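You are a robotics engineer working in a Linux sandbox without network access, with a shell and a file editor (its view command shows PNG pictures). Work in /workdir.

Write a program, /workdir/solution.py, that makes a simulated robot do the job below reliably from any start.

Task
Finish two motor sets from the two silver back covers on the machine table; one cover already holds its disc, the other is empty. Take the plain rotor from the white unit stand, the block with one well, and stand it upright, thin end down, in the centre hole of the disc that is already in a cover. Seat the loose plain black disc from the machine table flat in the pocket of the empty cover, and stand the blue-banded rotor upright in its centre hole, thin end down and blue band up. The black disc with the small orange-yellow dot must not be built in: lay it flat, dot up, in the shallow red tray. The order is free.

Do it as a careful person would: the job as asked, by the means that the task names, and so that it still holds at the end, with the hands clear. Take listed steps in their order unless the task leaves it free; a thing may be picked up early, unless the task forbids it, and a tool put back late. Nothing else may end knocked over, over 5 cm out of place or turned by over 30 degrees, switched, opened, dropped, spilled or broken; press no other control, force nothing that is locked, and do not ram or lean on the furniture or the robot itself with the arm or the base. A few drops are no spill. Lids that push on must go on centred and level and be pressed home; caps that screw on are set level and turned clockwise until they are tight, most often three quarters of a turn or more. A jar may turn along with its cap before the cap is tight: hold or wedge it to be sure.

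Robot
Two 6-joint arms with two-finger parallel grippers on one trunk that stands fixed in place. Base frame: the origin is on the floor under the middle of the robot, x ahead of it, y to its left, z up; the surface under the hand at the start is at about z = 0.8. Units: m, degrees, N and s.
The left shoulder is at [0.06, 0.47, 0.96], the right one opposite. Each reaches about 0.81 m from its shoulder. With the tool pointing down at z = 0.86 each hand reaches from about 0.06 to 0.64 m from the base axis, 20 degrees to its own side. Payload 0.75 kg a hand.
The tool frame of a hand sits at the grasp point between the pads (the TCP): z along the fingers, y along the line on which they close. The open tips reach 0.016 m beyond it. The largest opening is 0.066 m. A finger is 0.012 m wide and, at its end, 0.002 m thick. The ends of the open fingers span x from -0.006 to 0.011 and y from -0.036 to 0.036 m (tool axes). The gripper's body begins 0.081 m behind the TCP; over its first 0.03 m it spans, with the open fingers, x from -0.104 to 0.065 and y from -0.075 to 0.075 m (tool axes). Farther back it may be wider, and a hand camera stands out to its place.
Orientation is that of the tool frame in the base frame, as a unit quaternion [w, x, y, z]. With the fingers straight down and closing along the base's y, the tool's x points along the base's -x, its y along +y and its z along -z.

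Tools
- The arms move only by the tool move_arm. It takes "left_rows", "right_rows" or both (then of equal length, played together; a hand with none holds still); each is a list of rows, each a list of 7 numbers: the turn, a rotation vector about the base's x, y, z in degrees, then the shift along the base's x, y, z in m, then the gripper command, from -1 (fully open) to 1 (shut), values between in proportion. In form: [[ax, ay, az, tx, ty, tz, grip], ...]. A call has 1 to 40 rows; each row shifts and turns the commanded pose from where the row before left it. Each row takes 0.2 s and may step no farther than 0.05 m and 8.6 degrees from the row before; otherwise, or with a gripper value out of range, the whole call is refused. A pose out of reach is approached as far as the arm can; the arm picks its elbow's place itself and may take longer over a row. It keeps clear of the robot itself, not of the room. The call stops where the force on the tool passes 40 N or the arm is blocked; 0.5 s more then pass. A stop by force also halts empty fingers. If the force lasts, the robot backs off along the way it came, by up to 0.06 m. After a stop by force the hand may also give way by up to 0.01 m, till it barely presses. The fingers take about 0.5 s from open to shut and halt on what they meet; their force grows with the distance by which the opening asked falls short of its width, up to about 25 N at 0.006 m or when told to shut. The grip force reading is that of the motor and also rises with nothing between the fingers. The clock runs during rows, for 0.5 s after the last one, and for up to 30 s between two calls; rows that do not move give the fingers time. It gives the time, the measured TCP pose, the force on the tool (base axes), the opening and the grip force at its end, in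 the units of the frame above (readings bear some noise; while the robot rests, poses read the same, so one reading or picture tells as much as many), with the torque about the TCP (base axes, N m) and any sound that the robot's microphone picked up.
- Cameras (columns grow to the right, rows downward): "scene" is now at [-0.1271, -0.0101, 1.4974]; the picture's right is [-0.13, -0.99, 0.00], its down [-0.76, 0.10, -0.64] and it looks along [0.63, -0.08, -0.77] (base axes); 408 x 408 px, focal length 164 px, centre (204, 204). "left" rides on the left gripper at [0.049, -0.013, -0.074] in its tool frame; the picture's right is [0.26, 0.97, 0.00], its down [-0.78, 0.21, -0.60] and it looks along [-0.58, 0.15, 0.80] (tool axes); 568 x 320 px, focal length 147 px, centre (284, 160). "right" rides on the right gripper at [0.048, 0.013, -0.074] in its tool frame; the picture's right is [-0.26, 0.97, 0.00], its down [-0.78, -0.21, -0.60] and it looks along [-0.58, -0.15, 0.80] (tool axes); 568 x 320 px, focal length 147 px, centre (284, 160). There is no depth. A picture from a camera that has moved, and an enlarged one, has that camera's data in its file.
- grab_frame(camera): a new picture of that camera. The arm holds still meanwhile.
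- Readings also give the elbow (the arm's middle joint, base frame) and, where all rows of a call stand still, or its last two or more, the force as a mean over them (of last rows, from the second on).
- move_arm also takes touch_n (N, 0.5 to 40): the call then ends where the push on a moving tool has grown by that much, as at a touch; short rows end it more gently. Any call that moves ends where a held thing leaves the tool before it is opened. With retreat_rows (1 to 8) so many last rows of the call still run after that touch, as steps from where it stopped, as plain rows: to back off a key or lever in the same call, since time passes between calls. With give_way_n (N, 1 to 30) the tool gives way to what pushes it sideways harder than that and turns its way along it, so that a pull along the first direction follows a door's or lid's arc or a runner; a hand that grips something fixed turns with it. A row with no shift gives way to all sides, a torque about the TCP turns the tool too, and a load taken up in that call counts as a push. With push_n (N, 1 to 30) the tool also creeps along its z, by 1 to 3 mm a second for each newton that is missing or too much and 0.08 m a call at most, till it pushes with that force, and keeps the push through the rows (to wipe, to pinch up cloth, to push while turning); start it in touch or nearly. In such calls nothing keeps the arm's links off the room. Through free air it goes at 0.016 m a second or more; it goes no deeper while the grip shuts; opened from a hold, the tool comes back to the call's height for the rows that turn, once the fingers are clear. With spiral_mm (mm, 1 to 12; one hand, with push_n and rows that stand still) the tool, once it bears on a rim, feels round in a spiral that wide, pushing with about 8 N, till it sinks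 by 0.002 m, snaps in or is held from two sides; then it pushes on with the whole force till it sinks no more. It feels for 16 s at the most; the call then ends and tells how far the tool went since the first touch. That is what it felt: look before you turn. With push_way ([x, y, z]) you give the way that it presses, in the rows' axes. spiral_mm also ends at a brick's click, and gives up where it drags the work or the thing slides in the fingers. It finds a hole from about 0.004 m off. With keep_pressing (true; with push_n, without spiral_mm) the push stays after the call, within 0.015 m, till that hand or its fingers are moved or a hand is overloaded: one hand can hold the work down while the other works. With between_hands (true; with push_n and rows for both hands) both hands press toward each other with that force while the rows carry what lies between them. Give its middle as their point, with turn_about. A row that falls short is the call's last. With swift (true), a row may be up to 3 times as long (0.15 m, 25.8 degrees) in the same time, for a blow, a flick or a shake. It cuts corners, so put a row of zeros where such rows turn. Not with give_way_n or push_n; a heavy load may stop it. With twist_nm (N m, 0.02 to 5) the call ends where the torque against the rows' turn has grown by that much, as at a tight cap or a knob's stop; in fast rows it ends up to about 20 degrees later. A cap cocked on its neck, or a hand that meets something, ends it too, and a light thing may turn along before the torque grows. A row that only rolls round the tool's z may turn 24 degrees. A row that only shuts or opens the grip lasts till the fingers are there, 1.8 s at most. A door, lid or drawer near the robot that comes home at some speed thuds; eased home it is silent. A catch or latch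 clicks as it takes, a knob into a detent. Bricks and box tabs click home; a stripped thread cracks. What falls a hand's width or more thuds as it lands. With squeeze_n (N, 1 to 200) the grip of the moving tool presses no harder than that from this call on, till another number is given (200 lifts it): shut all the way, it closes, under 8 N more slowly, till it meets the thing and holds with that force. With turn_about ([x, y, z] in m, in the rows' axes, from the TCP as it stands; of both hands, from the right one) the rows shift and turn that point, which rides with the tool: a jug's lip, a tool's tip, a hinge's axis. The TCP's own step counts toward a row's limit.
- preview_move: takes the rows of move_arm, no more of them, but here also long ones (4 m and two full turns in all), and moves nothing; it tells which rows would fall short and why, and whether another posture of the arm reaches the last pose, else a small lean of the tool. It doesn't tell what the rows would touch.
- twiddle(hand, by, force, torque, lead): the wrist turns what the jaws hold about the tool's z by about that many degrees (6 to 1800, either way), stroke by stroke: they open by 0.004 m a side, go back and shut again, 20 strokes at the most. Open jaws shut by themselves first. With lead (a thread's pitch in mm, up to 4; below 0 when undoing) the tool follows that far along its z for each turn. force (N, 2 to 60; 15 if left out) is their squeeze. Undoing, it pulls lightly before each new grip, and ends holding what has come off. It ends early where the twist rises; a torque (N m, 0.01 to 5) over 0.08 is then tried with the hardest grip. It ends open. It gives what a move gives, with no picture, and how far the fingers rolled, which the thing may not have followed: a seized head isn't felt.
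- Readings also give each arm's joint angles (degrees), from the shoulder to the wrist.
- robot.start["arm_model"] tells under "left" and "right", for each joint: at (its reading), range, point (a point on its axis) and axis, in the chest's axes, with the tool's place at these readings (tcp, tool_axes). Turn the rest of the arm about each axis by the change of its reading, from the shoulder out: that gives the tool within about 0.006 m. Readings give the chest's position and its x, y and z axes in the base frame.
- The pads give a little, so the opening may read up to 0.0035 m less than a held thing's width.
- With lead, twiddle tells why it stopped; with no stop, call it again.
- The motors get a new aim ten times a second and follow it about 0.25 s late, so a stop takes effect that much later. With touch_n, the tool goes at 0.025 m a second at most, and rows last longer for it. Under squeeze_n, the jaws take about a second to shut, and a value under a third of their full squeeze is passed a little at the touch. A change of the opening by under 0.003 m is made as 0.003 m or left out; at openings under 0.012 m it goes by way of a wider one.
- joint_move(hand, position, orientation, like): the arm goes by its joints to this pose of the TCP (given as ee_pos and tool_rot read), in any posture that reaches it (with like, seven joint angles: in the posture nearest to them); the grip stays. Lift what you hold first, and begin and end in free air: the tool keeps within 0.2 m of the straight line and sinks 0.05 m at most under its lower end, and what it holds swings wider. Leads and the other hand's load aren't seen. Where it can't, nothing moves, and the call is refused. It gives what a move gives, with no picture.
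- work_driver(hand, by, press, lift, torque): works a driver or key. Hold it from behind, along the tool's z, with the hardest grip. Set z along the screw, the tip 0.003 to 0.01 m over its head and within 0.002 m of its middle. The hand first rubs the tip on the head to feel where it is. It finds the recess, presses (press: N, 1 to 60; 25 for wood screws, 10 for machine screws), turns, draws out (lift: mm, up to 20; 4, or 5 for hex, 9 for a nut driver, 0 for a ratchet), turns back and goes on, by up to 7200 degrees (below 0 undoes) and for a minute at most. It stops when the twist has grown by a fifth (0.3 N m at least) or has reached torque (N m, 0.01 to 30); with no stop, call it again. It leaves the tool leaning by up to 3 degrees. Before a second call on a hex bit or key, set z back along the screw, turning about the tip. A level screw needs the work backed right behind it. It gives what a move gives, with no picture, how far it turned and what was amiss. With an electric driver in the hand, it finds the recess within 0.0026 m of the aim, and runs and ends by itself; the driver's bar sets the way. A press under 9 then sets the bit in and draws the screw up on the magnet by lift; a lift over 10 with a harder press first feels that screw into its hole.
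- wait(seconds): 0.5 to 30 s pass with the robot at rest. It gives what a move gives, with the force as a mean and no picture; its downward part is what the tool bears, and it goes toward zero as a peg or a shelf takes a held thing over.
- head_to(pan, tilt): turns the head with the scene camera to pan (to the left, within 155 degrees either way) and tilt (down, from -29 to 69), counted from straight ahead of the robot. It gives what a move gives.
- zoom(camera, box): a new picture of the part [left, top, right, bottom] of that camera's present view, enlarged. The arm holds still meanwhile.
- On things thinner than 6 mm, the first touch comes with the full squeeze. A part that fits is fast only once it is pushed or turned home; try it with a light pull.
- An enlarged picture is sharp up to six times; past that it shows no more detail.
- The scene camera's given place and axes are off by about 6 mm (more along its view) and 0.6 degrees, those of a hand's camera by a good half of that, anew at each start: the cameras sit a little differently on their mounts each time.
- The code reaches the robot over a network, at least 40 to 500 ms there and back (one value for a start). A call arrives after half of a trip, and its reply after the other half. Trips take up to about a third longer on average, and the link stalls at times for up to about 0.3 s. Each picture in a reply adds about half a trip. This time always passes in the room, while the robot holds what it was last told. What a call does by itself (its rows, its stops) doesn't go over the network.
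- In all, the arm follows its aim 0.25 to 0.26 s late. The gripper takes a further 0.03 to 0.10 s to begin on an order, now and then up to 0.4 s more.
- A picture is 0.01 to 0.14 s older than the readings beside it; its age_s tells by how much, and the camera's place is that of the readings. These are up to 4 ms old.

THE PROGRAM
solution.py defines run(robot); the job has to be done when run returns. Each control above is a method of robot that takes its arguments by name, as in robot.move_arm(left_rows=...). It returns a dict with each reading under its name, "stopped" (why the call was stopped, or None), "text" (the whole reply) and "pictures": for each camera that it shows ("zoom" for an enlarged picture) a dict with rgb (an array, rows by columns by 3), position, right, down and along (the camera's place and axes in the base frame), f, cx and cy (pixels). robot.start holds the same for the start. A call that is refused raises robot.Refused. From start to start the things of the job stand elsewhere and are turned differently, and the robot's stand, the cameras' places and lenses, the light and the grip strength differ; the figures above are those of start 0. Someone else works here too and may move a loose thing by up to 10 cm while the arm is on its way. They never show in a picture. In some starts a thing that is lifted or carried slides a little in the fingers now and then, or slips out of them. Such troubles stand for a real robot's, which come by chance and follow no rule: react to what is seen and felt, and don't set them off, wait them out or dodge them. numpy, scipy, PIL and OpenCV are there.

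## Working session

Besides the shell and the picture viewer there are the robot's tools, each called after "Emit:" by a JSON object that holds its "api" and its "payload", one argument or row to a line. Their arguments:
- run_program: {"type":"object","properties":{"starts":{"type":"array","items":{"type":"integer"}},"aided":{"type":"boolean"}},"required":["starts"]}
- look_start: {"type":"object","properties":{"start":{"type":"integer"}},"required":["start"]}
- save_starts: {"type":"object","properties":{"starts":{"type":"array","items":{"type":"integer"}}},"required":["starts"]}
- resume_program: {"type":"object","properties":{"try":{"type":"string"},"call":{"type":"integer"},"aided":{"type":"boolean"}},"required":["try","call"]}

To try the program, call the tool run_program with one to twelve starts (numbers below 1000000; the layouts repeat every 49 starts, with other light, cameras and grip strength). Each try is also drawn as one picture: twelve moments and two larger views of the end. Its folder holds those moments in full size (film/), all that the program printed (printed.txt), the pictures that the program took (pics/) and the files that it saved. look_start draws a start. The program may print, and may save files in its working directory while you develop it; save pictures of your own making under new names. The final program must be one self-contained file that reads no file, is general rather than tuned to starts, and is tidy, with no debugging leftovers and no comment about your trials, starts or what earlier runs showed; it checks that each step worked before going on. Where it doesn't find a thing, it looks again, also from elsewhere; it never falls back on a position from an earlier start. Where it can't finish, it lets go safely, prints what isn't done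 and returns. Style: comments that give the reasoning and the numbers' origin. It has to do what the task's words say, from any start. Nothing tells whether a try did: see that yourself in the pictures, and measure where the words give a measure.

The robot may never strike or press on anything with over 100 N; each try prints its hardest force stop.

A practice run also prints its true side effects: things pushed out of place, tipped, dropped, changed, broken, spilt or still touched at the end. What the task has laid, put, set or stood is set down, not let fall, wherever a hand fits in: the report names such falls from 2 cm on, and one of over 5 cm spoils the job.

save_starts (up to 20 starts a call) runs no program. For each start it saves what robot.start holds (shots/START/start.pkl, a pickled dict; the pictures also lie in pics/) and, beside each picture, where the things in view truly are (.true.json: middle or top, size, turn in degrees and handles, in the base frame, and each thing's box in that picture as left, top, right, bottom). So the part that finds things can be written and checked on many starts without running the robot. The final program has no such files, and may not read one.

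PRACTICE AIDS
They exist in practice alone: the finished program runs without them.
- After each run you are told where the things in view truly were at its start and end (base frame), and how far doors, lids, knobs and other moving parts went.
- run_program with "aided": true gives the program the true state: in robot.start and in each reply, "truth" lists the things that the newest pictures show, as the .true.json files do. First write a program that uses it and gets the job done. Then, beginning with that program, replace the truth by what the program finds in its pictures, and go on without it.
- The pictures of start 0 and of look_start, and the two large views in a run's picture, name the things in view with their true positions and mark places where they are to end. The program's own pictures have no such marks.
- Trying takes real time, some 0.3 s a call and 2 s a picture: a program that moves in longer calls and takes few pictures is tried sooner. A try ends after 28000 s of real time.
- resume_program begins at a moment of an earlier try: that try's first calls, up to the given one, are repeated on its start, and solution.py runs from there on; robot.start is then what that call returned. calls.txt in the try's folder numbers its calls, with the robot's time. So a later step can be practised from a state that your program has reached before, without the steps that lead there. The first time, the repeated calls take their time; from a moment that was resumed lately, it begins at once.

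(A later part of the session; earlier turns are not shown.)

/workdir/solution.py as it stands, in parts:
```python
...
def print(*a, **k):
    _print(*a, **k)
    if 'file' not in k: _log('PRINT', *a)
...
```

```bash
cd /workdir/dev; cat parts/50_arm.py parts/60_world.py
```

```text
# ---------------------------------------------------------------- one arm

class Arm:
    """Where the tool truly is, and how to bring it somewhere in spite of the joints' friction.

    The joints read wrong by a fixed angle each (zero), the tool lies a little off even then
    (wander), and the camera sits a little off its place (mount). All three are in the belief.
    """

    # Friction holds a joint until the command leads it by this much, either way.
    PLAY = np.array([0.13, 1.05, 0.36, 0.22, 0.24, 0.2]) * DEG
    # A joint that is moved at all sticks again about this far from where it should.
    SCATTER = np.array([0.06, 0.11, 0.12, 0.2, 0.2, 0.18]) * DEG
    # Spreads, from the errors that the task states: 2 to 6 degrees at the tool, most of it
    # in the roll of the forearm; 3 mm and 0.3 degrees at the camera.
    ZERO = np.array([1.5, 1.0, 1.2, 3.5, 1.5, 1.5]) * DEG
    WANDER = np.repeat([1.2 * MM, 0.5 * DEG], 3)
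    MOUNT = np.repeat([2.5 * MM, 0.3 * DEG], 3)

    def __init__(self, robot, belief, side):
        self.robot, self.belief, self.side = robot, belief, side
        self.chain = Chain(robot.start, side)
        self.keys = [(side, "zero"), (side, "wander"), (side, "mount")]
        for key, sigma in zip(self.keys, (self.ZERO, self.WANDER, self.MOUNT)):
            belief.reset(key, sigma)
        self.read_pose = self.command = self.reading(robot.start)
        self.mount = inverse(self.read_pose) @ View(robot.start["pictures"][side]).read_pose
        self.sag, self.play = np.zeros(6), self.PLAY.copy()
        self.grip, self.held = -1.0, None
        self.note(robot.start)

    def reading(self, reply):
        w, x, y, z = reply[self.side + "_tool_rot"]
        return frame(reply[self.side + "_ee_pos"], Rotation.from_quat([x, y, z, w]).as_matrix())

    def note(self, reply):
        pose = self.reading(reply)
        travel = np.linalg.norm(twist_between(self.read_pose, pose) * [1, 1, 1, 0.2, 0.2, 0.2])
        self.belief.fade(self.keys[1], np.exp(-travel / 0.25), self.WANDER)
        # The joints are reported to 0.1 degrees, which is a millimetre at the tool; the pose,
        # good to 0.1 mm and 0.07 degrees, supplies the finer part.
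        rounded = np.radians(reply[self.side + "_joint angles"])[Chain.JOINTS]
        rough, jacobian = self.chain.jacobian(rounded)
        spread = np.diag(np.repeat([0.1 * MM, 0.07 * DEG], 3) ** 2) / (0.03 * DEG) ** 2
        self.joints = rounded + jacobian.T @ np.linalg.solve(jacobian @ jacobian.T + spread,
                                                             twist_between(rough, pose))
        self.read_pose = pose
        self.opening = reply[self.side + "_gripper_width"]

    def tool_at(self, joints):
        return nudged(self.chain.pose(joints + self.belief[self.keys[0]]), self.belief[self.keys[1]])

    @property
    def tool(self):
        return self.tool_at(self.joints)

    @property
    def camera_in_tool(self):
        return nudged(self.mount, self.belief[self.keys[2]])

    def joints_for(self, goal, leeway=0.0):
        """The readings at which the tool truly is at the goal, or None if there are none."""
        joints = self.chain.solve(nudged(goal, -self.belief[self.keys[1]]))
        if joints is None:
            return None
        joints = joints - self.belief[self.keys[0]]
        low, high = self.chain.roomy.T
        return joints if ((joints > low - leeway) & (joints < high + leeway)).all() else None

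    def send(self, aims):
        """Command these joint angles, a row each."""
        rows = []
        for aim in aims:
            goal = self.chain.pose(aim)
            step = twist_between(self.command, goal)
            parts = int(max(np.linalg.norm(step[:3]) / 0.048, np.linalg.norm(step[3:]) / (8.3 * DEG))) + 1
            rows += [[*(step[3:] / parts / DEG).tolist(), *(step[:3] / parts).tolist(), self.grip]] * parts
            self.command = goal
        for first in range(0, len(rows), 40):
            reply = self.robot.move_arm(**{self.side + "_rows": rows[first:first + 40]})
            self.note(reply)
            if reply["stopped"]:
                self.command, self.sag = self.read_pose, np.zeros(6)
                raise Trouble(f"the {self.side} arm stopped: {reply['stopped']}")

    def follow(self, path, learn=True):
        """Go through these joint readings.

        Each joint's command leads it by its play and its sag. At the end the lead is taken
        back, or the joint would creep on. What is still missing then corrects the lead.
        """
        path = np.vstack([self.joints, path])
        way = np.tanh(np.diff(path, axis=0) / (0.01 * DEG))
        aims = path[1:] + way * self.play
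        self.send(self.sag + np.vstack([path[0] + 0.8 * way[0] * self.play, aims, aims[-1], path[-1]]))
        if learn:
            short = (path[-1] - self.joints) * np.abs(way[-1])
            if np.abs(path[-1] - path[0]).max() < 2 * DEG:  # the sag is unchanged, so doubt the play too
                self.play = np.clip(self.play + 0.25 * way[-1] * short, 0.7 * self.PLAY, 1.4 * self.PLAY)
                short = 0.4 * short
            self.sag += short

    def line(self, goal, step=10 * MM, learn=True):
        """Straight to a tool pose."""
        start = self.tool
        twist = twist_between(start, goal)
        count = int(max(np.linalg.norm(twist[:3]) / step, np.linalg.norm(twist[3:]) / (3 * DEG))) + 1
        path = [self.joints_for(nudged(start, twist * (k + 1) / count), 10 * DEG) for k in range(count)]
        if any(joints is None for joints in path):
            raise Trouble(f"the {self.side} arm does not reach")
        self.follow(path, learn)

    def miss(self, goal, point):
        """What the tool lacks of a pose, as the shift of a point in it and a turn; its Jacobian."""
        tool, jacobian = self.tool, self.chain.jacobian(self.joints + self.belief[self.keys[0]])[1]
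        jacobian[:3] += np.cross(jacobian[3:].T, tool[:3, :3] @ point).T
        return twist_between(tool @ frame(point), goal @ frame(point)), jacobian

    def edge_toward(self, goal, point, tolerance, learn=True):
        """A small move, by those joints whose help is worth more than their scatter."""
        error, jacobian = self.miss(goal, point)
        error, rates, options = error / tolerance, jacobian / tolerance[:, None], []
        for chosen in list(itertools.product((0, 1), repeat=6))[1:]:
            used = rates * chosen
            step = np.linalg.solve(used.T @ used + np.eye(6) / (3 * DEG) ** 2, used.T @ error)
            options.append((((error - used @ step) ** 2).sum() + ((used * self.SCATTER) ** 2).sum(), step))
        self.follow([self.joints + min(options, key=lambda option: option[0])[1]], learn)

    def settle(self, goal, point, tolerance, tries=6):
        """Correct until a point of the tool is within the tolerance of its goal; whether it is."""
        for count in range(tries + 1):
            error = self.miss(goal, point)[0] / tolerance
            if max(np.hypot(*error[:2]), np.abs(error[2:]).max()) < 1:
                return True
            if count < tries:
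                self.edge_toward(goal, point, tolerance)
        return False

    def set_jaws(self, opening):
        """Open to a width, or shut with 0. The command is linear from 66 mm to nothing."""
        self.grip = float(np.clip(1 - opening / (33 * MM), -1, 1))
        self.send([self.joints + self.sag] * 4)


# ---------------------------------------------------------------- seeing the things

def spreads(shift_mm, turn_degrees):
    """Spread of a twist: three shifts and three turns, each given once for all or singly."""
    return np.r_[np.ones(3) * shift_mm * MM, np.ones(3) * turn_degrees * DEG]


class Thing:
    """A part with its pose, on the table or in a hand. Its correction is in its own axes."""

    def __init__(self, belief, name, shape):
        self.belief, self.name, self.shape = belief, name, shape
        self.base = self.holder = None      # no base: its place is not known

    def put(self, pose, sigma, holder=None):
        self.base, self.holder = inverse(holder.tool) @ pose if holder else pose, holder
        self.belief.reset(self.name, sigma)

    @property
    def local(self):
        twist = self.belief[self.name]
        return self.base @ frame(twist[:3], rot(twist[3:]))

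    @property
    def pose(self):
        return self.holder.tool @ self.local if self.holder else self.local

    @property
    def place(self):
        return self.pose[:3, 3]

    def sliding(self, shift_mm, turn_degrees):
        """Spread of a move over the table, in the thing's axes."""
        upward = np.abs(self.pose[2, :3]).round()
        return spreads(shift_mm * (1 - upward), turn_degrees * upward)


class Eye:
    """A camera; it takes enlarged pictures of given places."""

    def __init__(self, robot, belief, arm=None):
        self.robot, self.belief, self.arm = robot, belief, arm
        self.name = arm.side if arm else "scene"
        self.whole = View(robot.start["pictures"][self.name])
        self.keys = arm.keys if arm else ["scene"]
        if not arm:
            belief.reset("scene", spreads((6, 6, 10), 0.6))     # as the task states

    @property
    def pose(self):
        if self.arm:
            return self.arm.tool @ self.arm.camera_in_tool
        twist = self.belief["scene"]
        return self.whole.read_pose @ frame(twist[:3], rot(twist[3:]))

    def bounds(self, points):
        """Corners of the part of the whole picture in which these points lie."""
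        pixels = np.clip(self.whole.project(apply(inverse(self.pose), points)), 0, self.whole.size)
        return pixels.min(0), pixels.max(0)

    def zoom(self, corner, size):
        return self.robot.zoom(camera=self.name, box=np.r_[corner, corner + size].tolist())["pictures"]["zoom"]

    def masked(self, view):
        view.hidden[:] = 0
        if self.arm:
            for finger in Gripper.on_both(Gripper.TAPER.reshape(-1, 3), self.arm.opening):
                pixels = view.project(apply(inverse(self.arm.camera_in_tool), finger))
                hull = cv2.convexHull(np.rint(pixels).astype(np.int32))
                cv2.fillConvexPoly(view.hidden, hull, 1)
                cv2.polylines(view.hidden, [hull], True, 1, thickness=9)
        return view

    def close_up(self, points, margin):
        """The points with a margin (px of the whole picture), enlarged six times at the most."""
        low, high = self.bounds(points)
        size = self.whole.size * np.clip(((high - low + 2 * margin) / self.whole.size).max(), 1 / 6, 1)
        return self.masked(View(self.zoom(np.clip((low + high - size) / 2, 0, self.whole.size - size), size)))

    def panorama(self, points):
        """Enlarged tiles joined to one picture; each is scaled to the whole picture's exposure."""
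        size = self.whole.size // (2 if self.arm else 6)
        low, high = self.bounds(points)
        counts = np.clip(np.ceil((high - low) / size), 1, self.whole.size // size).astype(int)
        first = np.clip((low + high - counts * size) // 2, 0, self.whole.size - counts * size).astype(int)
        whole = self.robot.grab_frame(camera=self.name)["pictures"][self.name]["rgb"]
        corners = [first + size * [i, j] for j in range(counts[1]) for i in range(counts[0])]
        tiles = [self.zoom(corner, size) for corner in corners]
        parts = [tile["rgb"] * whole[v:v + size[1], u:u + size[0]].mean() / tile["rgb"].mean()
                 for tile, (u, v) in zip(tiles, corners)]
        rows = [np.hstack(parts[k:k + counts[0]]) for k in range(0, len(parts), counts[0])]
        return self.masked(View({**tiles[0], "rgb": np.vstack(rows).astype(np.float32)}))


class World:
    """The arms, the cameras and the things, and all looking."""

    # The part of the table that is searched: what the hands can reach, in cells of 12 cm.
    CELLS = np.array(list(itertools.product(np.arange(0.27, 0.8, 0.12), np.arange(-0.48, 0.49, 0.12), [0])))

    def __init__(self, robot):
        self.belief = belief = Belief()
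        self.arms = [Arm(robot, belief, side) for side in ("right", "left")]
        self.eyes = {arm: Eye(robot, belief, arm) for arm in [None] + self.arms}
        self.things = [Thing(belief, name, shape) for name, shape in (
            ("stand", Stand), ("tray", Tray), ("filled cover", Cover), ("empty cover", EmptyCover),
            ("built-in disc", SeatedDisc), ("plain disc", Disc), ("dotted disc", Disc),
            ("plain rotor", Rotor), ("blue-banded rotor", BlueRotor))]
        (self.stand, self.tray, self.filled_cover, self.empty_cover, self.built_in_disc,
         self.plain_disc, self.dotted_disc, self.plain_rotor, self.blue_rotor) = self.things

    def known(self, *left_out):
        return [thing for thing in self.things if thing.base is not None and thing not in left_out]

    def screens(self, thing):
        """The neighbours that may hide part of a thing."""
        return [(inverse(other.pose) @ thing.pose, other.shape.cylinders) for other in self.known(thing)
                if len(other.shape.cylinders) and np.linalg.norm(other.place - thing.place) < 0.25]

    def expect(self, eye, thing):
        """The thing's pose before a camera: as a function of the belief, its blocks, and its spread."""
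        def pose_of():
            return inverse(eye.pose) @ thing.pose
        keys = list(dict.fromkeys(eye.keys + [thing.name] + (thing.holder.keys if thing.holder else [])))
        jacobian = self.belief.linearise(pose_of, keys)[1]
        return pose_of, keys, jacobian @ self.belief.cov @ jacobian.T

    def match(self, view, eye, thing):
        """The thing's outline fitted near where it is believed to be, or None if it is not there."""
        pose_of, _, spread = self.expect(eye, thing)
        screens = self.screens(thing)
        fit = best_fit(view, lambda pose: thing.shape.edges(pose, screens), pose_of(), spread)
        if fit and fit.support > 0.5 and fit.surprise < 5.5 and thing.shape.has_colour(view, fit.pose, screens):
            return fit
        return None

    def measure(self, view, eye, thing):
        fit = self.match(view, eye, thing)
        if fit:
            self.belief.update(*self.expect(eye, thing)[:2], fit)
        return fit

    def sweep(self, view, eye, shape):
        """Poses on the table at which the picture looks like the shape, the likeliest first."""
        camera, found = eye.pose, []
        for cell, yaw in itertools.product(self.CELLS, shape.yaws):
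            pose = inverse(camera) @ frame(cell, rot(yaw * UP)) @ shape.resting
            rows = shape.edges(pose)[::2]
            _, pixels, normals, looks = in_picture(view, rows, pose, anywhere=True)
            if pose[2, 3] < 0.1 or len(pixels) < len(rows):
                continue
            per_metre = view.f / pose[2, 3]
            scores, shifts = view.score_shifts(pixels, normals, looks, 0.07 * per_metre, 2.5, 3)
            best = np.unravel_index(scores.argmax(), scores.shape)
            rates = view.pixel_rates(pose[None, :3, 3], pose[:3, 3])[0, :, :3] @ camera[:2, :3].T
            pose = shifted(camera @ pose, np.r_[np.linalg.solve(rates, shifts[best]), 0])
            if shape.has_colour(view, inverse(camera) @ pose):
                found.append((scores[best], pose))
        distinct = []
        for _, pose in sorted(found, key=lambda entry: -entry[0]):
            if len(distinct) < 8 and all(np.linalg.norm((pose - other)[:3, 3]) > 0.02 for other in distinct):
                distinct.append(pose)
        return distinct

    def look(self, arm, thing):
        """Measure a thing with a hand's camera. True if it is there, None if it is out of view."""
        eye = self.eyes[arm]
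        pose_of, _, spread = self.expect(eye, thing)
        pose = pose_of()
        points = in_picture(eye.masked(eye.whole), thing.shape.edges(pose, self.screens(thing)), pose)[0]
        if len(points) < 24:
            return None
        rates = eye.whole.pixel_rates(points, pose[:3, 3])
        margin = 3 + 3 * np.sqrt(np.einsum("nki,ij,nkj->nk", rates, spread, rates).max())
        return bool(self.measure(eye.close_up(apply(eye.pose, points), margin), eye, thing))

    def confirm(self, arm, thing):
        """Look at a thing that may have shifted; a wider second look comes before giving it up."""
        for doubt in (1, 5):
            if thing.holder:    # the pads fix it across the jaws; it can slide and swing between them
                self.belief.loosen(thing.name, doubt * spreads((1.5, 0.15, 1.5), (0.5, 2.5, 0)))
            else:
                self.belief.loosen(thing.name, doubt * thing.sliding(1.5, 1.5))
            if self.look(arm, thing):
                return
        raise Trouble(f"the {self.eyes[arm].name} camera does not show the {thing.name} where it should be")

    def look_round(self, arm, count, *left_out):
        """Measure the things nearest to a hand. They are its landmarks and its obstacles."""
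        near = sorted((thing for thing in self.known(*left_out) if not thing.holder and thing is not self.tray),
                      key=lambda thing: np.linalg.norm(thing.place - arm.tool[:3, 3]))
        for thing in near:
            if count and self.look(arm, thing):
                count -= 1

    def measure_fingers(self, arm):
        """Find the camera's true place on the hand from where it sees the fingertips."""
        def pose_of():
            return inverse(arm.camera_in_tool)
        rows, eye, keys = Gripper.outline(arm.opening), self.eyes[arm], arm.keys[2:]
        view = eye.close_up(apply(arm.tool, rows[:, :3]), 10)
        view.hidden[:] = 0
        pose, jacobian = self.belief.linearise(pose_of, keys)
        fit = best_fit(view, lambda _: rows, pose, jacobian @ self.belief.cov @ jacobian.T)
        if fit and fit.support > 0.8:
            self.belief.update(pose_of, keys, fit)
            return True
        return False

    def is_itself(self, view, thing, pose):
        """Tell look-alikes apart by the dot, the band, and the disc in the cover."""
        if thing in (self.plain_disc, self.dotted_disc):    # the dot is a fiftieth of the face
            return (view.share("yellow", apply(pose, Disc.spots)) > 0.006) == (thing is self.dotted_disc)
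        if thing is self.plain_rotor:
            return not BlueRotor.has_colour(view, pose)
        return thing is not self.filled_cover or view.share("black", apply(pose @ Cover.seat, Disc.spots)) > 0.35

    def whereabouts(self, view, eye, thing):
        """Groups of poses (with the shape that shows there) in which a missing thing may be."""
        covers = [cover for cover in (self.filled_cover, self.empty_cover) if cover.base is not None]
        if issubclass(thing.shape, Disc):
            yield [(cover.pose @ Cover.seat, SeatedDisc) for cover in covers
                   if (cover is self.filled_cover) == (thing is self.built_in_disc)]
            if thing is not self.built_in_disc:
                yield [(pose, Disc) for pose in self.sweep(view, eye, Disc)]
            return
        if issubclass(thing.shape, Rotor):
            seats = [cover.pose @ frame(-Rotor.FOOT * UP) for cover in covers]
            seats += [self.stand.pose @ Stand.seat] if self.stand.base is not None else []
            yield [(pose, thing.shape) for pose in seats]
        yield [(pose, thing.shape) for pose in self.sweep(view, eye, thing.shape)]

    def find(self, view, eye, thing):
        """Search a picture for a thing whose place is not known."""
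        def settle_at(pose, shape):
            thing.shape = shape
            thing.put(pose, np.zeros(6))
            self.belief.loosen(thing.name, thing.sliding(8, 6) + spreads(0.5, 0.2))

        family = next(kind for kind in (Disc, Cover, Rotor, Stand, Tray) if issubclass(thing.shape, kind))
        rivals = [other.place for other in self.known(thing) if issubclass(other.shape, family)]
        for group in self.whereabouts(view, eye, thing):
            found = []
            for pose, shape in group:
                settle_at(pose, shape)
                fit = self.match(view, eye, thing)
                if (fit and self.is_itself(view, thing, fit.pose) and all(
                        np.linalg.norm((eye.pose @ fit.pose)[:3, 3] - place) > 0.035 for place in rivals)):
                    found.append((fit.support - 0.01 * fit.surprise ** 2, pose, shape, fit))
            thing.base = None
            if found:
                _, pose, shape, fit = max(found, key=lambda entry: entry[0])
                settle_at(pose, shape)
                # The guess came from this same picture, so it must not count as knowledge.
                self.belief.loosen(thing.name, thing.sliding(100, 30))
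                self.belief.update(*self.expect(eye, thing)[:2], fit)
                return

    def survey(self):
        """Check each thing at its last place from the head, and search for those that are not there."""
        eye = self.eyes[None]
        view = self.overview = eye.panorama(self.CELLS + TABLE_Z * UP)
        for thing in self.known():
            if not thing.holder:
                self.belief.loosen(thing.name, thing.sliding(2, 2))
                if not self.measure(view, eye, thing):
                    thing.base = None
        for thing in self.things:
            if thing.base is None:
                self.find(view, eye, thing)
```

```bash
cd /workdir/dev; cat parts/70_plans.py parts/80_job.py hooks.py build.sh
```

```text
# ---------------------------------------------------------------- choosing grips and ways

HEADINGS = [rot(angle * DEG * UP) for angle in range(0, 360, 15)]
RIM_BELOW_TIPS = 2.5 * MM   # a gripped disc stands out this far below the fingertips


def is_disc(thing):
    return issubclass(thing.shape, Disc)


def is_lying(thing, pose):
    return not is_disc(thing) and abs(pose[2, 2]) < 0.5


def opening_for(thing):
    """Discs need the whole opening; a rotor gets 7 mm a side, which fits between neighbours."""
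    return 66 * MM if is_disc(thing) else 2 * Rotor.RADIUS + 14 * MM


def grips_of(thing):
    """Tool poses in a thing's frame, the jaws along its y, each with a penalty in mm of room."""
    grips = []
    if is_disc(thing):
        for lean in (5, 15, 25, 35, 45):    # leaning reaches farther, but holds less of the rim
            axes = attitude(0, lean * DEG)
            lowest = axes @ [Gripper.TIP_X[1], 0, Gripper.TIP]
            contact = axes @ [(1.2 + lean / 15) * MM, 0, Gripper.TIP]
            place = -contact[0], 0, RIM_BELOW_TIPS - Disc.THICKNESS - lowest[2]
            grips.append((frame(place, axes), 0.15 * abs(lean - 12)))
        return grips
    # A rotor is held at its centre of mass, 5 mm up the body. At about 50 degrees of lean the
    # camera sees the foot and the hole, and the hand's body clears the rotor's top.
    for lean in (40, 45, 50, 55, 60, 65, 75, 90, 110):
        axes = attitude(0, lean * DEG)
        grips.append((frame(5 * MM * UP - axes @ [0, 0, 3 * MM], axes), 0.1 * abs(lean - 50)))
    return grips


def way_out(thing, pose, tool):
    """The shift that takes the open fingers just clear of a thing."""
    if is_disc(thing):
        return 15 * MM * UP
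    return 42 * MM * UP if is_lying(thing, pose) else -52 * MM * tool[:3, 2]


class Berth:
    """Where a thing is to be set down: poses whose places count from an anchor, if there is one."""

    def __init__(self, anchor, poses, touching=(), rise=35 * MM):
        self.anchor, self.poses, self.touching, self.rise = anchor, poses, touching, rise

    def pose(self, choice, height=0.0):
        return shifted(choice, (self.anchor.place if self.anchor else 0) + height * UP)


class Planner:
    """Picks hands, grips and ways by the room that they leave."""

    AMPLE, LEAST = 15 * MM, -2 * MM     # a neighbour that is nudged by 2 mm comes to no harm

    def __init__(self, world):
        self.world = world

    def room(self, arm, joints, opening, load=None, touching=(), floor=0.0):
        """The least gap between the arm and the things. load is (thing, its pose in the tool).

        Fingers and load may touch the things named. Unknown things on the table (racks, a scale)
        are flat, so a floor above the table keeps the arm off them.
        """
        tool, (_, axis_points, _) = arm.tool_at(joints), arm.chain.forward(joints)
        shares = np.linspace(0, 1, 7)[:, None]
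        links = np.vstack([axis_points[2] + shares * (axis_points[4] - axis_points[2]),
                           apply(tool, np.outer([-0.15, -0.18], UP))])
        body = np.vstack([np.c_[apply(tool, Gripper.BODY[:, :3]), Gripper.BODY[:, 3]],
                          np.c_[links, np.full(len(links), 42 * MM)]])
        hand = Gripper.fingers(opening)
        if load:
            hand = np.vstack([hand, apply(load[1], load[0].shape.surface())])
        hand = apply(tool, hand)
        gaps = [(body[:, 2] - body[:, 3]).min() - TABLE_Z - 22 * MM, hand[:, 2].min() - floor]
        for thing in self.world.known(load and load[0]):
            into = inverse(thing.pose)
            gaps.append((thing.shape.gap(apply(into, body[:, :3])) - body[:, 3]).min())
            if thing not in touching and np.linalg.norm(thing.place - tool[:3, 3]) < 0.3:
                gaps.append(thing.shape.gap(apply(into, hand)).min())
        return min(gaps)

    def merit(self, arm, thing, pose, grip, rise, touching, taking):
        """Room at a grip on a thing in this pose (mm), less the strain of the posture."""
        tool = pose @ grip
        out = way_out(thing, pose, tool)
        postures = [arm.joints_for(shifted(tool, shift)) for shift in (0, out, rise * UP)]
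        if any(joints is None for joints in postures):
            return -np.inf
        load = None if taking else (thing, inverse(grip))
        room = self.room(arm, postures[0], opening_for(thing), load, (thing, *touching))
        if room < self.LEAST:
            return -np.inf
        _, _, elbow, roll, bend, spin = np.abs(postures[0]) / DEG
        strain = 6 * max(0, 2 - elbow / 24) + 8 * max(0, 1.8 - bend / 20) + roll / 35 + spin / 60
        strain += 10 * max(0, -tool[0, 2])      # the machine's controls lie beyond the parts
        return min(room, self.AMPLE) / MM - strain

    def best_stance(self, arm, thing, grip):
        """The turn about the thing's own axis from which it is best taken: (merit, turn)."""
        pose = thing.pose
        turns = [np.eye(3)] if is_lying(thing, pose) else HEADINGS
        return max(((self.merit(arm, thing, pose @ frame(axes=turn), grip, 45 * MM, (), True), frame(axes=turn))
                    for turn in turns), key=lambda option: option[0])

    def best_choice(self, arm, thing, grip, berth):
        """The pose of a berth that is best reached with a grip: (merit, pose)."""
        return max(((self.merit(arm, thing, berth.pose(choice), grip, berth.rise, berth.touching, False), choice)
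                    for choice in berth.poses), key=lambda option: option[0])

    def transfer(self, thing, berth):
        """The best (merit, arm, grip, stance) to bring a thing to a berth in one go."""
        options = [(-np.inf, None, None, None)]
        for arm, (grip, penalty) in itertools.product(self.world.arms, grips_of(thing)):
            taking, stance = self.best_stance(arm, thing, grip)
            if taking > -np.inf:
                setting = self.best_choice(arm, thing, grip, berth)[0]
                options.append((0.7 * min(taking, setting) + 0.15 * (taking + setting) - penalty, arm, grip, stance))
        return max(options, key=lambda option: option[0])

    def travel(self, arm, goal):
        """Go by the joints, raising the shoulder at either end no more than the way needs."""
        start, end = arm.joints, arm.joints_for(goal, 10 * DEG)
        if end is None:
            raise Trouble(f"the {arm.side} arm does not reach")
        load = (arm.held, arm.held.local) if arm.held else None

        def room(joints):
            return self.room(arm, joints, arm.opening, load, floor=TABLE_Z + 10 * MM)

        ends = np.array([arm.tool[:3, 3], goal[:3, 3]])
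        at_ends = np.array([room(start), room(end)])
        shoulder, best = np.eye(6)[1] * DEG, (-np.inf, None)
        for first, last in sorted(itertools.product((0, 3, 6, 10, 15, 22, 30), repeat=2), key=sum):
            corners, path, spare = [start, start - first * shoulder, end - last * shoulder, end], [], np.inf
            for a, b in zip(corners, corners[1:]):      # rows of 4 degrees a joint, 2 at the arm's root
                count = int(np.ceil(np.abs((b - a) / [2, 2, 2.5, 4, 4, 5]).max() / DEG))
                path += [a + (b - a) * (k + 1) / count for k in range(count)]
            for joints in path:     # 25 mm to spare, or less close to an end that has less
                away = np.linalg.norm(ends - arm.tool_at(joints)[:3, 3], axis=1)
                spare = min(spare, room(joints) - min(25 * MM, *(at_ends + 0.25 * away - 3 * MM)))
                if spare < best[0]:
                    break
            best = max(best, (spare, path), key=lambda option: option[0])
            if spare >= 0:
                break
        if best[0] < -15 * MM:
            raise Trouble(f"the {arm.side} arm has no clear way")
        arm.follow(best[1])


# ---------------------------------------------------------------- the job

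class Job:
    """Takes, carries and sets down; every step is checked with a camera before the next."""

    def __init__(self, robot):
        self.world = world = World(robot)
        self.planner = Planner(world)
        self.steps = [(world.plain_rotor, world.built_in_disc), (world.dotted_disc, world.tray),
                      (world.plain_disc, world.empty_cover), (world.blue_rotor, world.plain_disc)]

    def cover_of(self, disc):
        return self.world.filled_cover if disc is self.world.built_in_disc else self.world.empty_cover

    def is_done(self, thing, anchor):
        if thing.base is None or anchor.base is None or thing.holder:
            return False
        pose = inverse(anchor.pose) @ thing.pose
        if anchor is self.world.tray:
            return (np.abs(pose[:2, 3]) < Tray.HALF - Disc.RADIUS).all() and tilt_of(pose) < 4 * DEG
        if is_disc(thing):
            return np.linalg.norm((pose - Cover.seat)[:3, 3]) < 3.5 * MM and tilt_of(pose) < 4 * DEG
        foot = apply(pose, Rotor.FOOT * UP)
        return np.hypot(*foot[:2]) < 4 * MM and foot[2] < -15 * MM and tilt_of(pose) < 6 * DEG

    def berth_at(self, thing, anchor):
        if anchor is self.world.tray:
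            places = apply(frame(axes=anchor.pose[:3, :3]), [(x * MM, y * MM, Tray.FLOOR + Disc.THICKNESS)
                                                             for x in (-22, 0, 22) for y in (-22, 0, 22)])
            return Berth(anchor, [frame(place, turn) for place in places for turn in HEADINGS], rise=50 * MM)
        if is_disc(thing):      # the pocket has no room for fingers, so they come to rest on its rim
            place, touching = (Cover.TOP - RIM_BELOW_TIPS + Disc.THICKNESS) * UP, (anchor,)
            return Berth(anchor, [frame(place, turn) for turn in HEADINGS], touching)
        place, touching = -(Cover.seat[2, 3] + Rotor.FOOT) * UP, (anchor, self.cover_of(anchor))
        return Berth(anchor, [frame(place, turn) for turn in HEADINGS], touching, rise=45 * MM)

    def park(self, arm):
        """Beside the work, where the head sees past the arm."""
        place = 0.33, np.sign(arm.chain.shoulder[1]) * 0.44, 1.04
        if np.linalg.norm(arm.tool[:3, 3] - place) > 0.03:
            self.planner.travel(arm, frame(place, attitude(0, 0)))

    def take(self, arm, thing, grip, stance):
        world = self.world

        def grasp(share=0.0, more=0.0):
            tool = thing.pose @ stance @ grip
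            out = way_out(thing, thing.pose, tool)
            return shifted(tool, share * out + more * unit(out))

        arm.set_jaws(opening_for(thing))
        far = next(grasp(1, more) for more in (0.05, 0.025, 0) if arm.joints_for(grasp(1, more)) is not None)
        self.planner.travel(arm, far)
        world.confirm(arm, thing)
        world.look_round(arm, 2, thing)
        arm.line(grasp(1))
        world.confirm(arm, thing)
        arm.settle(grasp(1), np.zeros(3), spreads((1.5, 1.5, 3), 1.5))
        arm.line(grasp(0, 2 * MM), step=5 * MM)
        world.confirm(arm, thing)
        arm.settle(grasp(), np.zeros(3), spreads((1.2, 1.2, 0.8) if is_disc(thing) else 2, 1.5))
        thing.put(thing.pose @ stance, spreads((1, 0.5, 1), (1.5, 2, 0)), arm)
        thing.base[1, 3] = 0        # the jaws centre it
        arm.held = thing
        arm.set_jaws(0)
        self.check_hold(arm)
        arm.line(shifted(arm.tool, (55 if not is_disc(thing) else 35) * MM * UP), step=5 * MM)
        self.check_hold(arm)

    def check_hold(self, arm):
        thing = arm.held
        if abs(arm.opening - (2 * thing.shape.RADIUS - 1.5 * MM)) > 4 * MM:
            thing.base = thing.holder = arm.held = None
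            raise Trouble(f"the {thing.name} is not in the fingers, which read {arm.opening / MM:.0f} mm")
        self.world.confirm(arm, thing)

    def set_down(self, arm, berth):
        world, thing, anchor = self.world, arm.held, berth.anchor
        merit, choice = self.planner.best_choice(arm, thing, inverse(thing.local), berth)
        if merit == -np.inf:
            raise Trouble(f"the {arm.side} hand cannot set the {thing.name} down there")

        def tool_at(height):
            return berth.pose(choice, height) @ inverse(thing.local)

        def look():
            self.check_hold(arm)
            world.confirm(arm, anchor)

        self.planner.travel(arm, tool_at(berth.rise))
        look()
        world.look_round(arm, 2, anchor)
        if not is_disc(thing):
            self.insert(arm, tool_at, look)
        else:
            arm.line(tool_at(10 * MM))
            look()
            arm.settle(tool_at(6 * MM), thing.local[:3, 3], spreads((0.8, 0.8, 2), 1.5))
            arm.edge_toward(tool_at(-2 * MM), thing.local[:3, 3], spreads((0.6, 0.6, 1.5), 2), learn=False)
        self.let_go(arm)
        if is_disc(thing) and anchor is world.empty_cover:
            thing.shape = SeatedDisc
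            thing.put(anchor.pose @ Cover.seat, spreads((1.5, 1.5, 2), (3, 3, 0)))
            anchor.shape = Cover
            world.confirm(arm, anchor)
        world.confirm(arm, thing)

    def insert(self, arm, tool_at, look):
        depth = Cover.seat[2, 3]
        rotor = arm.held

        def foot():
            return apply(rotor.local, Rotor.FOOT * UP)

        def height():
            return -arm.miss(tool_at(depth), foot())[0][2]

        for _ in range(6):
            arm.line(tool_at(depth + 6 * MM))
            look()
            arm.settle(tool_at(depth + 3 * MM), foot(), spreads((0.6, 0.6, 1.5), 1.5))
            arm.edge_toward(tool_at(depth - 6 * MM), foot(), spreads((0.5, 0.5, 2), 2), learn=False)
            if height() < -3 * MM:
                break
        else:
            raise Trouble("the rotor does not go in")
        for _ in range(3):
            arm.line(tool_at(-3 * MM), step=3 * MM, learn=False)
            if height() < -depth + 3 * MM:
                break

    def let_go(self, arm):
        thing = arm.held
        pose = thing.pose
        arm.set_jaws(opening_for(thing))
        thing.put(pose, spreads(2, (2, 2, 0)))
        arm.held = None
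        out = way_out(thing, pose, arm.tool)
        arm.line(shifted(arm.tool, out + (30 * MM * UP if is_disc(thing) else 0)), step=5 * MM)

    def run(self):
        world = self.world
        for arm in world.arms:
            self.park(arm)
        world.survey()
        for arm in world.arms:
            world.measure_fingers(arm)
            world.look_round(arm, 4)
        for thing, anchor in self.steps:
            berth = self.berth_at(thing, anchor)
            merit, arm, grip, stance = self.planner.transfer(thing, berth)
            print(thing.name, merit, arm and arm.side)
            if arm:
                for other in world.arms:
                    if other is not arm:
                        self.park(other)
                self.take(arm, thing, grip, stance)
                self.set_down(arm, berth)
            print("done", self.is_done(thing, anchor))


def run(robot):
    Job(robot).run()


# ================================================================ development only
import pickle, time, traceback, os
np.set_printoptions(suppress=True, linewidth=220, precision=1)
_LOG = None; _STATE = dict(truth=[], clock=0, n=0, calls=0); _U = np.repeat([MM, DEG], 3)
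def _log(*a): print('%6.1f c%-3d' % (_STATE['clock'], _STATE['calls']), *a, file=_LOG, flush=True)
_NAMES = {'stand': 'white unit stand', 'tray': 'red reject tray', 'filled cover': 'back cover', 'empty cover': 'back cover', 'built-in disc': 'inertia disc',
          'plain disc': 'inertia disc', 'dotted disc': 'test disc', 'plain rotor': 'rotor', 'blue-banded rotor': 'blue banded rotor'}
_OFF = {'stand': .034, 'tray': .015, 'filled cover': .012, 'empty cover': .012, 'built-in disc': -.0045, 'plain disc': -.0045, 'dotted disc': -.0032, 'plain rotor': .013, 'blue-banded rotor': .013}
def _err(thing):
    c = apply(thing.pose, _OFF[thing.name] * UP)
    T = [x for x in _STATE['truth'] if x['name'] == _NAMES[thing.name] and 'centre' in x]
    if not T: return 'at %s tilt %.1f' % (c * 1e3, tilt_of(thing.pose) / DEG)
    k = min(T, key=lambda x: np.linalg.norm(x['centre'] - c))
    return 'err %s tilt %.1f/%s true %s' % ((c - k['centre']) * 1e3, tilt_of(thing.pose) / DEG, k.get('tilt'), k['centre'])
class _Robot:
    def __init__(s, r): s.r = r; s.start = r.start; s.Refused = r.Refused
    def __getattr__(s, name):
        def call(**kw):
            r = getattr(s.r, name)(**kw); _STATE['calls'] += 1
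            if 'truth' in r and r.get('pictures'): _STATE['truth'] = r['truth']
            _STATE['clock'] = r.get('clock', _STATE['clock']); _STATE['last'] = r
            return r
        return call
_best_fit = best_fit
def best_fit(view, outline_at, pose, spread):
    f = _best_fit(view, outline_at, pose, spread); _STATE['fit'] = (f, outline_at, pose, spread); return f
_measure = World.measure
def _m(self, view, eye, thing):
    t = time.process_time(); r = _measure(self, view, eye, thing); f, outline_at, pose, spread = _STATE['fit']; _STATE['n'] += 1
    _log('  v%03d' % _STATE['n'], eye.name, thing.name, 'HELD' if thing.holder else '', 'ok' if r else 'FAIL', 'f%d' % view.f,
         f and 'sup %.2f n %d sur %.1f' % (f.support, f.count, f.surprise), _err(thing), '%.1fs' % (time.process_time() - t))
    if eye.arm:
        im = np.clip(view.rgb, 0, 255).astype(np.uint8).copy()
        for P, c in ((pose, (0, 255, 0)), (f and f.pose, (255, 0, 0))):
            if P is not None:
                for p in in_picture(view, outline_at(P), P)[1]: im[int(round(p[1])), int(round(p[0]))] = c
        cv2.imwrite('v%03d.png' % _STATE['n'], im[:, :, ::-1])
    if eye.arm or _STATE.get('saved') is not view or not r:
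        _STATE['saved'] = view
        pickle.dump(dict(rgb=cv2.imencode('.png', np.clip(view.rgb, 0, 255).astype(np.uint8))[1], f=view.f, centre=view.centre, hidden=np.packbits(view.hidden), pose=pose, spread=spread, shape=thing.shape.__name__, name=thing.name, held=bool(thing.holder),
                     screens=self.screens(thing), fit=f and f.pose, ok=bool(r), eye=eye.name, read_pose=view.read_pose, truth=_STATE['truth'], joints=eye.arm and eye.arm.joints), open('v%03d.pkl' % _STATE['n'], 'wb'))
    return r
World.measure = _m
def _wrap(cls, name, after=None, before=None):
    old = getattr(cls, name)
    def new(self, *a, **k):
        if before: _log(before(self, *a, **k))
        r = old(self, *a, **k)
        if after: _log(after(self, r, *a, **k))
        return r
    setattr(cls, name, new)
_wrap(World, 'find', lambda s, r, v, e, t: 'find %s %s' % (t.name, 'MISSING' if t.base is None else '%s %s' % (t.shape.__name__, _err(t))))
_wrap(World, 'measure_fingers', lambda s, r, a: 'fingers %s %s sup %.2f %s' % (a.side, r, _STATE['fit'][0].support if _STATE['fit'][0] else 0, s.belief[a.keys[2]] / _U))
_wrap(Arm, 'line', lambda s, r, g, *a, **k: ' line %s miss %s' % (s.side, twist_between(g, s.tool) / _U))
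_wrap(Arm, 'edge_toward', lambda s, r, g, p, *a, **k: ' edge miss %s F %s' % (-s.miss(g, p)[0] / _U, _STATE['last'][s.side + '_ft_force']))
_wrap(Arm, 'set_jaws', lambda s, r, o: ' jaws %.0f -> %.1f' % (o / MM, s.opening / MM))
_wrap(Planner, 'travel', lambda s, r, a, g: ' travel %s to %s miss %s q %s zero %s' % (a.side, g[:3, 3] * 1e3, twist_between(g, a.tool) / _U, a.joints / DEG, a.belief[a.keys[0]] / DEG))
_wrap(Job, 'take', lambda s, r, a, t, g, st: 'taken; grip error %s' % (twist_between(g, inverse(t.local)) / _U), lambda s, a, t, g, st: 'TAKE %s %s lean %.0f' % (t.name, a.side, np.arccos(-g[2, 2]) / DEG))
_wrap(Job, 'set_down', None, lambda s, a, b: 'SET %s' % a.held.name)
_print = print
def print(*a, **k):
    _print(*a, **k)
    if 'file' not in k: _log('PRINT', *a)
_run = run
def run(robot):
    global _LOG
    _LOG = open('log.txt', 'w'); t = time.time(); pickle.dump(robot.start, open('start.pkl', 'wb'))
    try: _run(_Robot(robot))
    except Exception: _log(traceback.format_exc()); _print('CRASH', traceback.format_exc().splitlines()[-1])
    _log('END real %.0f cpu %.0f' % (time.time() - t, time.process_time()))
#!/bin/bash
cd /workdir/dev; if [ "$1" = final ]; then cat parts/*.py > ../solution.py; else cat parts/*.py hooks.py $1 > ../solution.py; fi; python3 -m py_compile ../solution.py
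```

```bash
cd /workdir; ls runs; cat runs/011_start1/log.txt | sed 's/  */ /g; s/\[ /[/g' | cut -c1-220; cat runs/011_start1/printed.txt | tail -20; cat runs/011_start1/calls.txt | tail -22 | cut -c1-250
```

```text
003_start0
004_start1
005_start20
005_start6
006_start6
007_start5
008_start3
008_start5
009_start1
010_start2
010_start9
011_start1
 3.5 c1 travel right to [330. -440. 1040.] miss [0.2 -0.2 1. 0.4 -0.1 0.1] q [6. -16.4 110.9 0.4 85.4 5.9] zero [0. 0. 0. 0. 0. 0.]
 8.7 c2 travel left to [330. 440. 1040.] miss [0.5 0.5 2.3 0.5 -0.2 0.1] q [6.6 -16.4 110.7 -0.5 85.6 6.7] zero [0. 0. 0. 0. 0. 0.]
 8.7 c11 find stand Stand at [478.9 13.6 834. ] tilt 0.1
 8.7 c11 find tray Tray at [747.2 -262.2 815. ] tilt 0.1
 8.7 c11 find filled cover Cover err [4.5 2.6 -0. ] tilt 0.0/0 true [0.415, 0.18, 0.812]
 8.7 c11 find empty cover EmptyCover err [49.9 -278.4 0. ] tilt 0.0/0 true [0.415, 0.18, 0.812]
 8.7 c11 find built-in disc SeatedDisc err [3.7 1.6 0.5] tilt 0.0/0 true [0.415, 0.18, 0.817]
 8.7 c11 find plain disc Disc err [3.9 0.9 0.6] tilt 0.0/0 true [0.308, -0.147, 0.804]
 8.7 c11 find dotted disc Disc err [4. -0.1 -0.1] tilt 0.0/0 true [0.323, 0.053, 0.806]
 8.7 c11 find plain rotor Rotor err [4.7 -0.1 -0.1] tilt 0.1/0 true [0.477, 0.015, 0.912]
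 8.7 c11 find blue-banded rotor BlueRotor err [4.2 -0.6 -0.1] tilt 90.0/90 true [0.455, -0.302, 0.82]
 8.7 c12 fingers right True sup 0.98 [-5.3 1.2 1.9 0. 0.1 0. ]
 8.7 c13 v001 right blue-banded rotor FAIL f344 sup 0.64 n 61 sur 1.2 err [4.2 -0.6 -0.1] tilt 90.0/90 true [0.455, -0.302, 0.82] 0.2s
 8.7 c14 v002 right plain disc ok f168 sup 1.00 n 71 sur 0.8 err [5. -0.3 0.6] tilt 0.0/0 true [0.308, -0.147, 0.804] 0.6s
 8.7 c15 v003 right empty cover ok f643 sup 0.80 n 99 sur 1.2 err [49.6 -278.7 0. ] tilt 0.0/0 true [0.415, 0.18, 0.812] 0.1s
 8.7 c16 v004 right stand FAIL f662 sup 0.57 n 21 sur 0.9 at [481.4 16.2 834. ] tilt 0.1 0.1s
 8.7 c17 fingers left True sup 1.00 [-3.4 -0.5 -3.6 -0. 0.1 -0.1]
 8.7 c18 v005 left built-in disc ok f243 sup 1.00 n 61 sur 2.6 err [-4.7 9.6 0.5] tilt 0.1/0 true [0.415, 0.18, 0.817] 0.6s
 8.7 c19 v006 left filled cover FAIL f720 sup 0.43 n 31 sur 4.0 err [-4.5 9.5 -0.1] tilt 0.1/0 true [0.415, 0.18, 0.812] 0.1s
 8.7 c20 v007 left dotted disc FAIL f396 None err [-3.5 8.4 -0.1] tilt 0.0/0 true [0.323, 0.053, 0.806] 0.2s
 8.7 c21 v008 left plain rotor FAIL f450 sup 0.24 n 12 sur 0.6 err [-2.2 10.2 -0.1] tilt 0.1/0 true [0.477, 0.015, 0.912] 0.2s
 8.7 c22 v009 left stand ok f508 sup 0.60 n 37 sur 5.0 at [476.6 20. 833.6] tilt 0.1 0.1s
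 8.7 c22 PRINT plain rotor 11.672991020104167 left
 8.7 c22 TAKE plain rotor left lean 50
 40.0 c23 jaws 54 -> 54.0
 45.7 c24 travel left to [474.6 100.1 971.4] miss [-0.5 3.7 -8.1 -0. 1.5 0.6] q [28.2 25.2 84.4 51.4 57.4 -88.4] zero [-0.9 1. 1. 4. -2. -0.1]
 45.7 c25 v010 left plain rotor ok f247 sup 0.64 n 79 sur 3.9 err [2. 1.2 -0.3] tilt 0.1/0 true [0.477, 0.015, 0.912] 0.3s
 45.7 c26 v011 left stand ok f442 sup 1.00 n 56 sur 2.8 err [2.3 1.5 -0.4] tilt 0.1/0 true [0.477, 0.015, 0.834] 0.1s
 45.7 c27 v012 left plain disc ok f614 sup 0.92 n 96 sur 2.7 err [0.9 -0.4 0.4] tilt 0.1/0 true [0.308, -0.147, 0.804] 0.2s
 50.5 c28 line left miss [-0.8 -0.6 -3.6 0.1 0.1 0. ]
 50.5 c29 v013 left plain rotor ok f205 sup 0.66 n 76 sur 0.8 err [2. 0.2 0.1] tilt 0.1/0 true [0.477, 0.015, 0.912] 0.2s
 52.8 c30 edge miss [0.1 0.8 -0. -0.4 -0.3 0. ] F [3.2, -2.5, -0.9]
 56.4 c31 line left miss [1.9 -1.2 1. -0.4 -0. 0.2]
 56.4 c32 v014 left plain rotor ok f147 sup 0.59 n 60 sur 2.2 err [2.2 -0.6 0.1] tilt 0.1/0 true [0.477, 0.015, 0.912] 0.2s
 58.6 c33 edge miss [-1.8 0.2 -1.1 -0.2 -0.2 1.1] F [-2.4, 2.2, -2.4]
 60.2 c34 jaws 0 -> 39.4
 60.2 c35 v015 left plain rotor HELD ok f173 sup 0.69 n 51 sur 1.8 err [2.6 -1.5 0.6] tilt 3.8/0 true [0.476, 0.015, 0.912] 0.2s
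 64.7 c36 line left miss [-0.6 3.2 -46.7 3.1 3.1 0.2]
 64.7 c37 v016 left plain rotor HELD ok f184 sup 0.61 n 46 sur 2.8 err [3.4 -3. -2.4] tilt 4.6/5 true [0.475, 0.02, 0.921] 0.1s
 64.7 c37 taken; grip error [-1.1 -0.7 0.5 1.6 1.7 1.1]
 64.7 c37 SET plain rotor
 67.0 c38 Traceback (most recent call last):
 File "solution.py", line 1492, in run
 try: _run(_Robot(robot))
 ~~~~^^^^^^^^^^^^^^^
 File "solution.py", line 1422, in run
 Job(robot).run()
 ~~~~~~~~~~~~~~^^
 File "solution.py", line 1417, in run
 self.set_down(arm, berth)
 ~~~~~~~~~~~~~^^^^^^^^^^^^
 File "solution.py", line 1472, in new
 r = old(self, *a, **k)
 File "solution.py", line 1349, in set_down
 self.planner.travel(arm, tool_at(berth.rise))
 ~~~~~~~~~~~~~~~~~~~^^^^^^^^^^^^^^^^^^^^^^^^^^
 File "solution.py", line 1472, in new
 r = old(self, *a, **k)
 File "solution.py", line 1257, in travel
 arm.follow(best[1])
 ~~~~~~~~~~^^^^^^^^^
 File "solution.py", line 782, in follow
 self.send(self.sag + np.vstack([path[0] + 0.8 * way[0] * self.play, aims, aims[-1], path[-1]]))
 ~~~~~~~~~^^^^^^^^^^^^^^^^^^^^^^^^^^^^^^^^^^^^^^^^^^^^^^^^^^^^^^^^^^^^^^^^^^^^^^^^^^^^^^^^^^^^^^
 File "solution.py", line 771, in send
 raise Trouble(f"the {self.side} arm stopped: {reply['stopped']}")
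<run_path>.Trouble: the left arm stopped: stopped in row 4 (left hand): the force on the tool passed its limit at 40 N (the readings are from after the stop); the commanded pose is now the measured one

 67.0 c38 END real 88 cpu 24
plain rotor 11.672991020104167 left
CRASH <run_path>.Trouble: the left arm stopped: stopped in row 4 (left hand): the force on the tool passed its limit at 40 N (the readings are from after the stop); the commanded pose is now the measured one
17 33.7 s zoom
18 34.2 s zoom
19 35.2 s zoom
20 35.8 s zoom
21 36.5 s zoom
22 37.2 s zoom
23 40.0 s move_arm
24 45.7 s move_arm
25 46.0 s zoom
26 46.7 s zoom
27 47.3 s zoom
28 50.5 s move_arm
29 50.8 s zoom
30 52.8 s move_arm
31 56.4 s move_arm
32 56.7 s zoom
33 58.6 s move_arm
34 60.2 s move_arm
35 60.5 s zoom
36 64.7 s move_arm
37 65.0 s zoom
38 67.0 s move_arm
```

```bash
cd /workdir/dev; cat > x_lift.py <<'EOF'
import numpy as np, cv2
np.set_printoptions(suppress=True, precision=1, linewidth=200)
def run(robot):
    def show(r, tag):
        print(tag, np.array(r['left_ee_pos'])*1e3, 'F', r['left_ft_force'], 'T', r['left_wrist_torque'], 'q', r['left_joint angles'], 'w', r['left_gripper_width'], r['stopped'])
    def truth(n):
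        r = robot.grab_frame(camera='left')
        cv2.imwrite('l%d.png' % n, r['pictures']['left']['rgb'][:, :, ::-1])
        print('   ', [(t['name'], t['centre'], t.get('tilt')) for t in r['truth'] if t['name'] in ('rotor', 'white unit stand')])
    r = robot.wait(seconds=0.5); show(r, 'start'); truth(0)
    for k in range(9):
        r = robot.move_arm(left_rows=[[0,0,0,0,0,0.004,1]]*2); show(r, 'up %d' % (8*k+8)); truth(k+1)
EOF
cp x_lift.py ../solution.py
```

```text
(no output)
```

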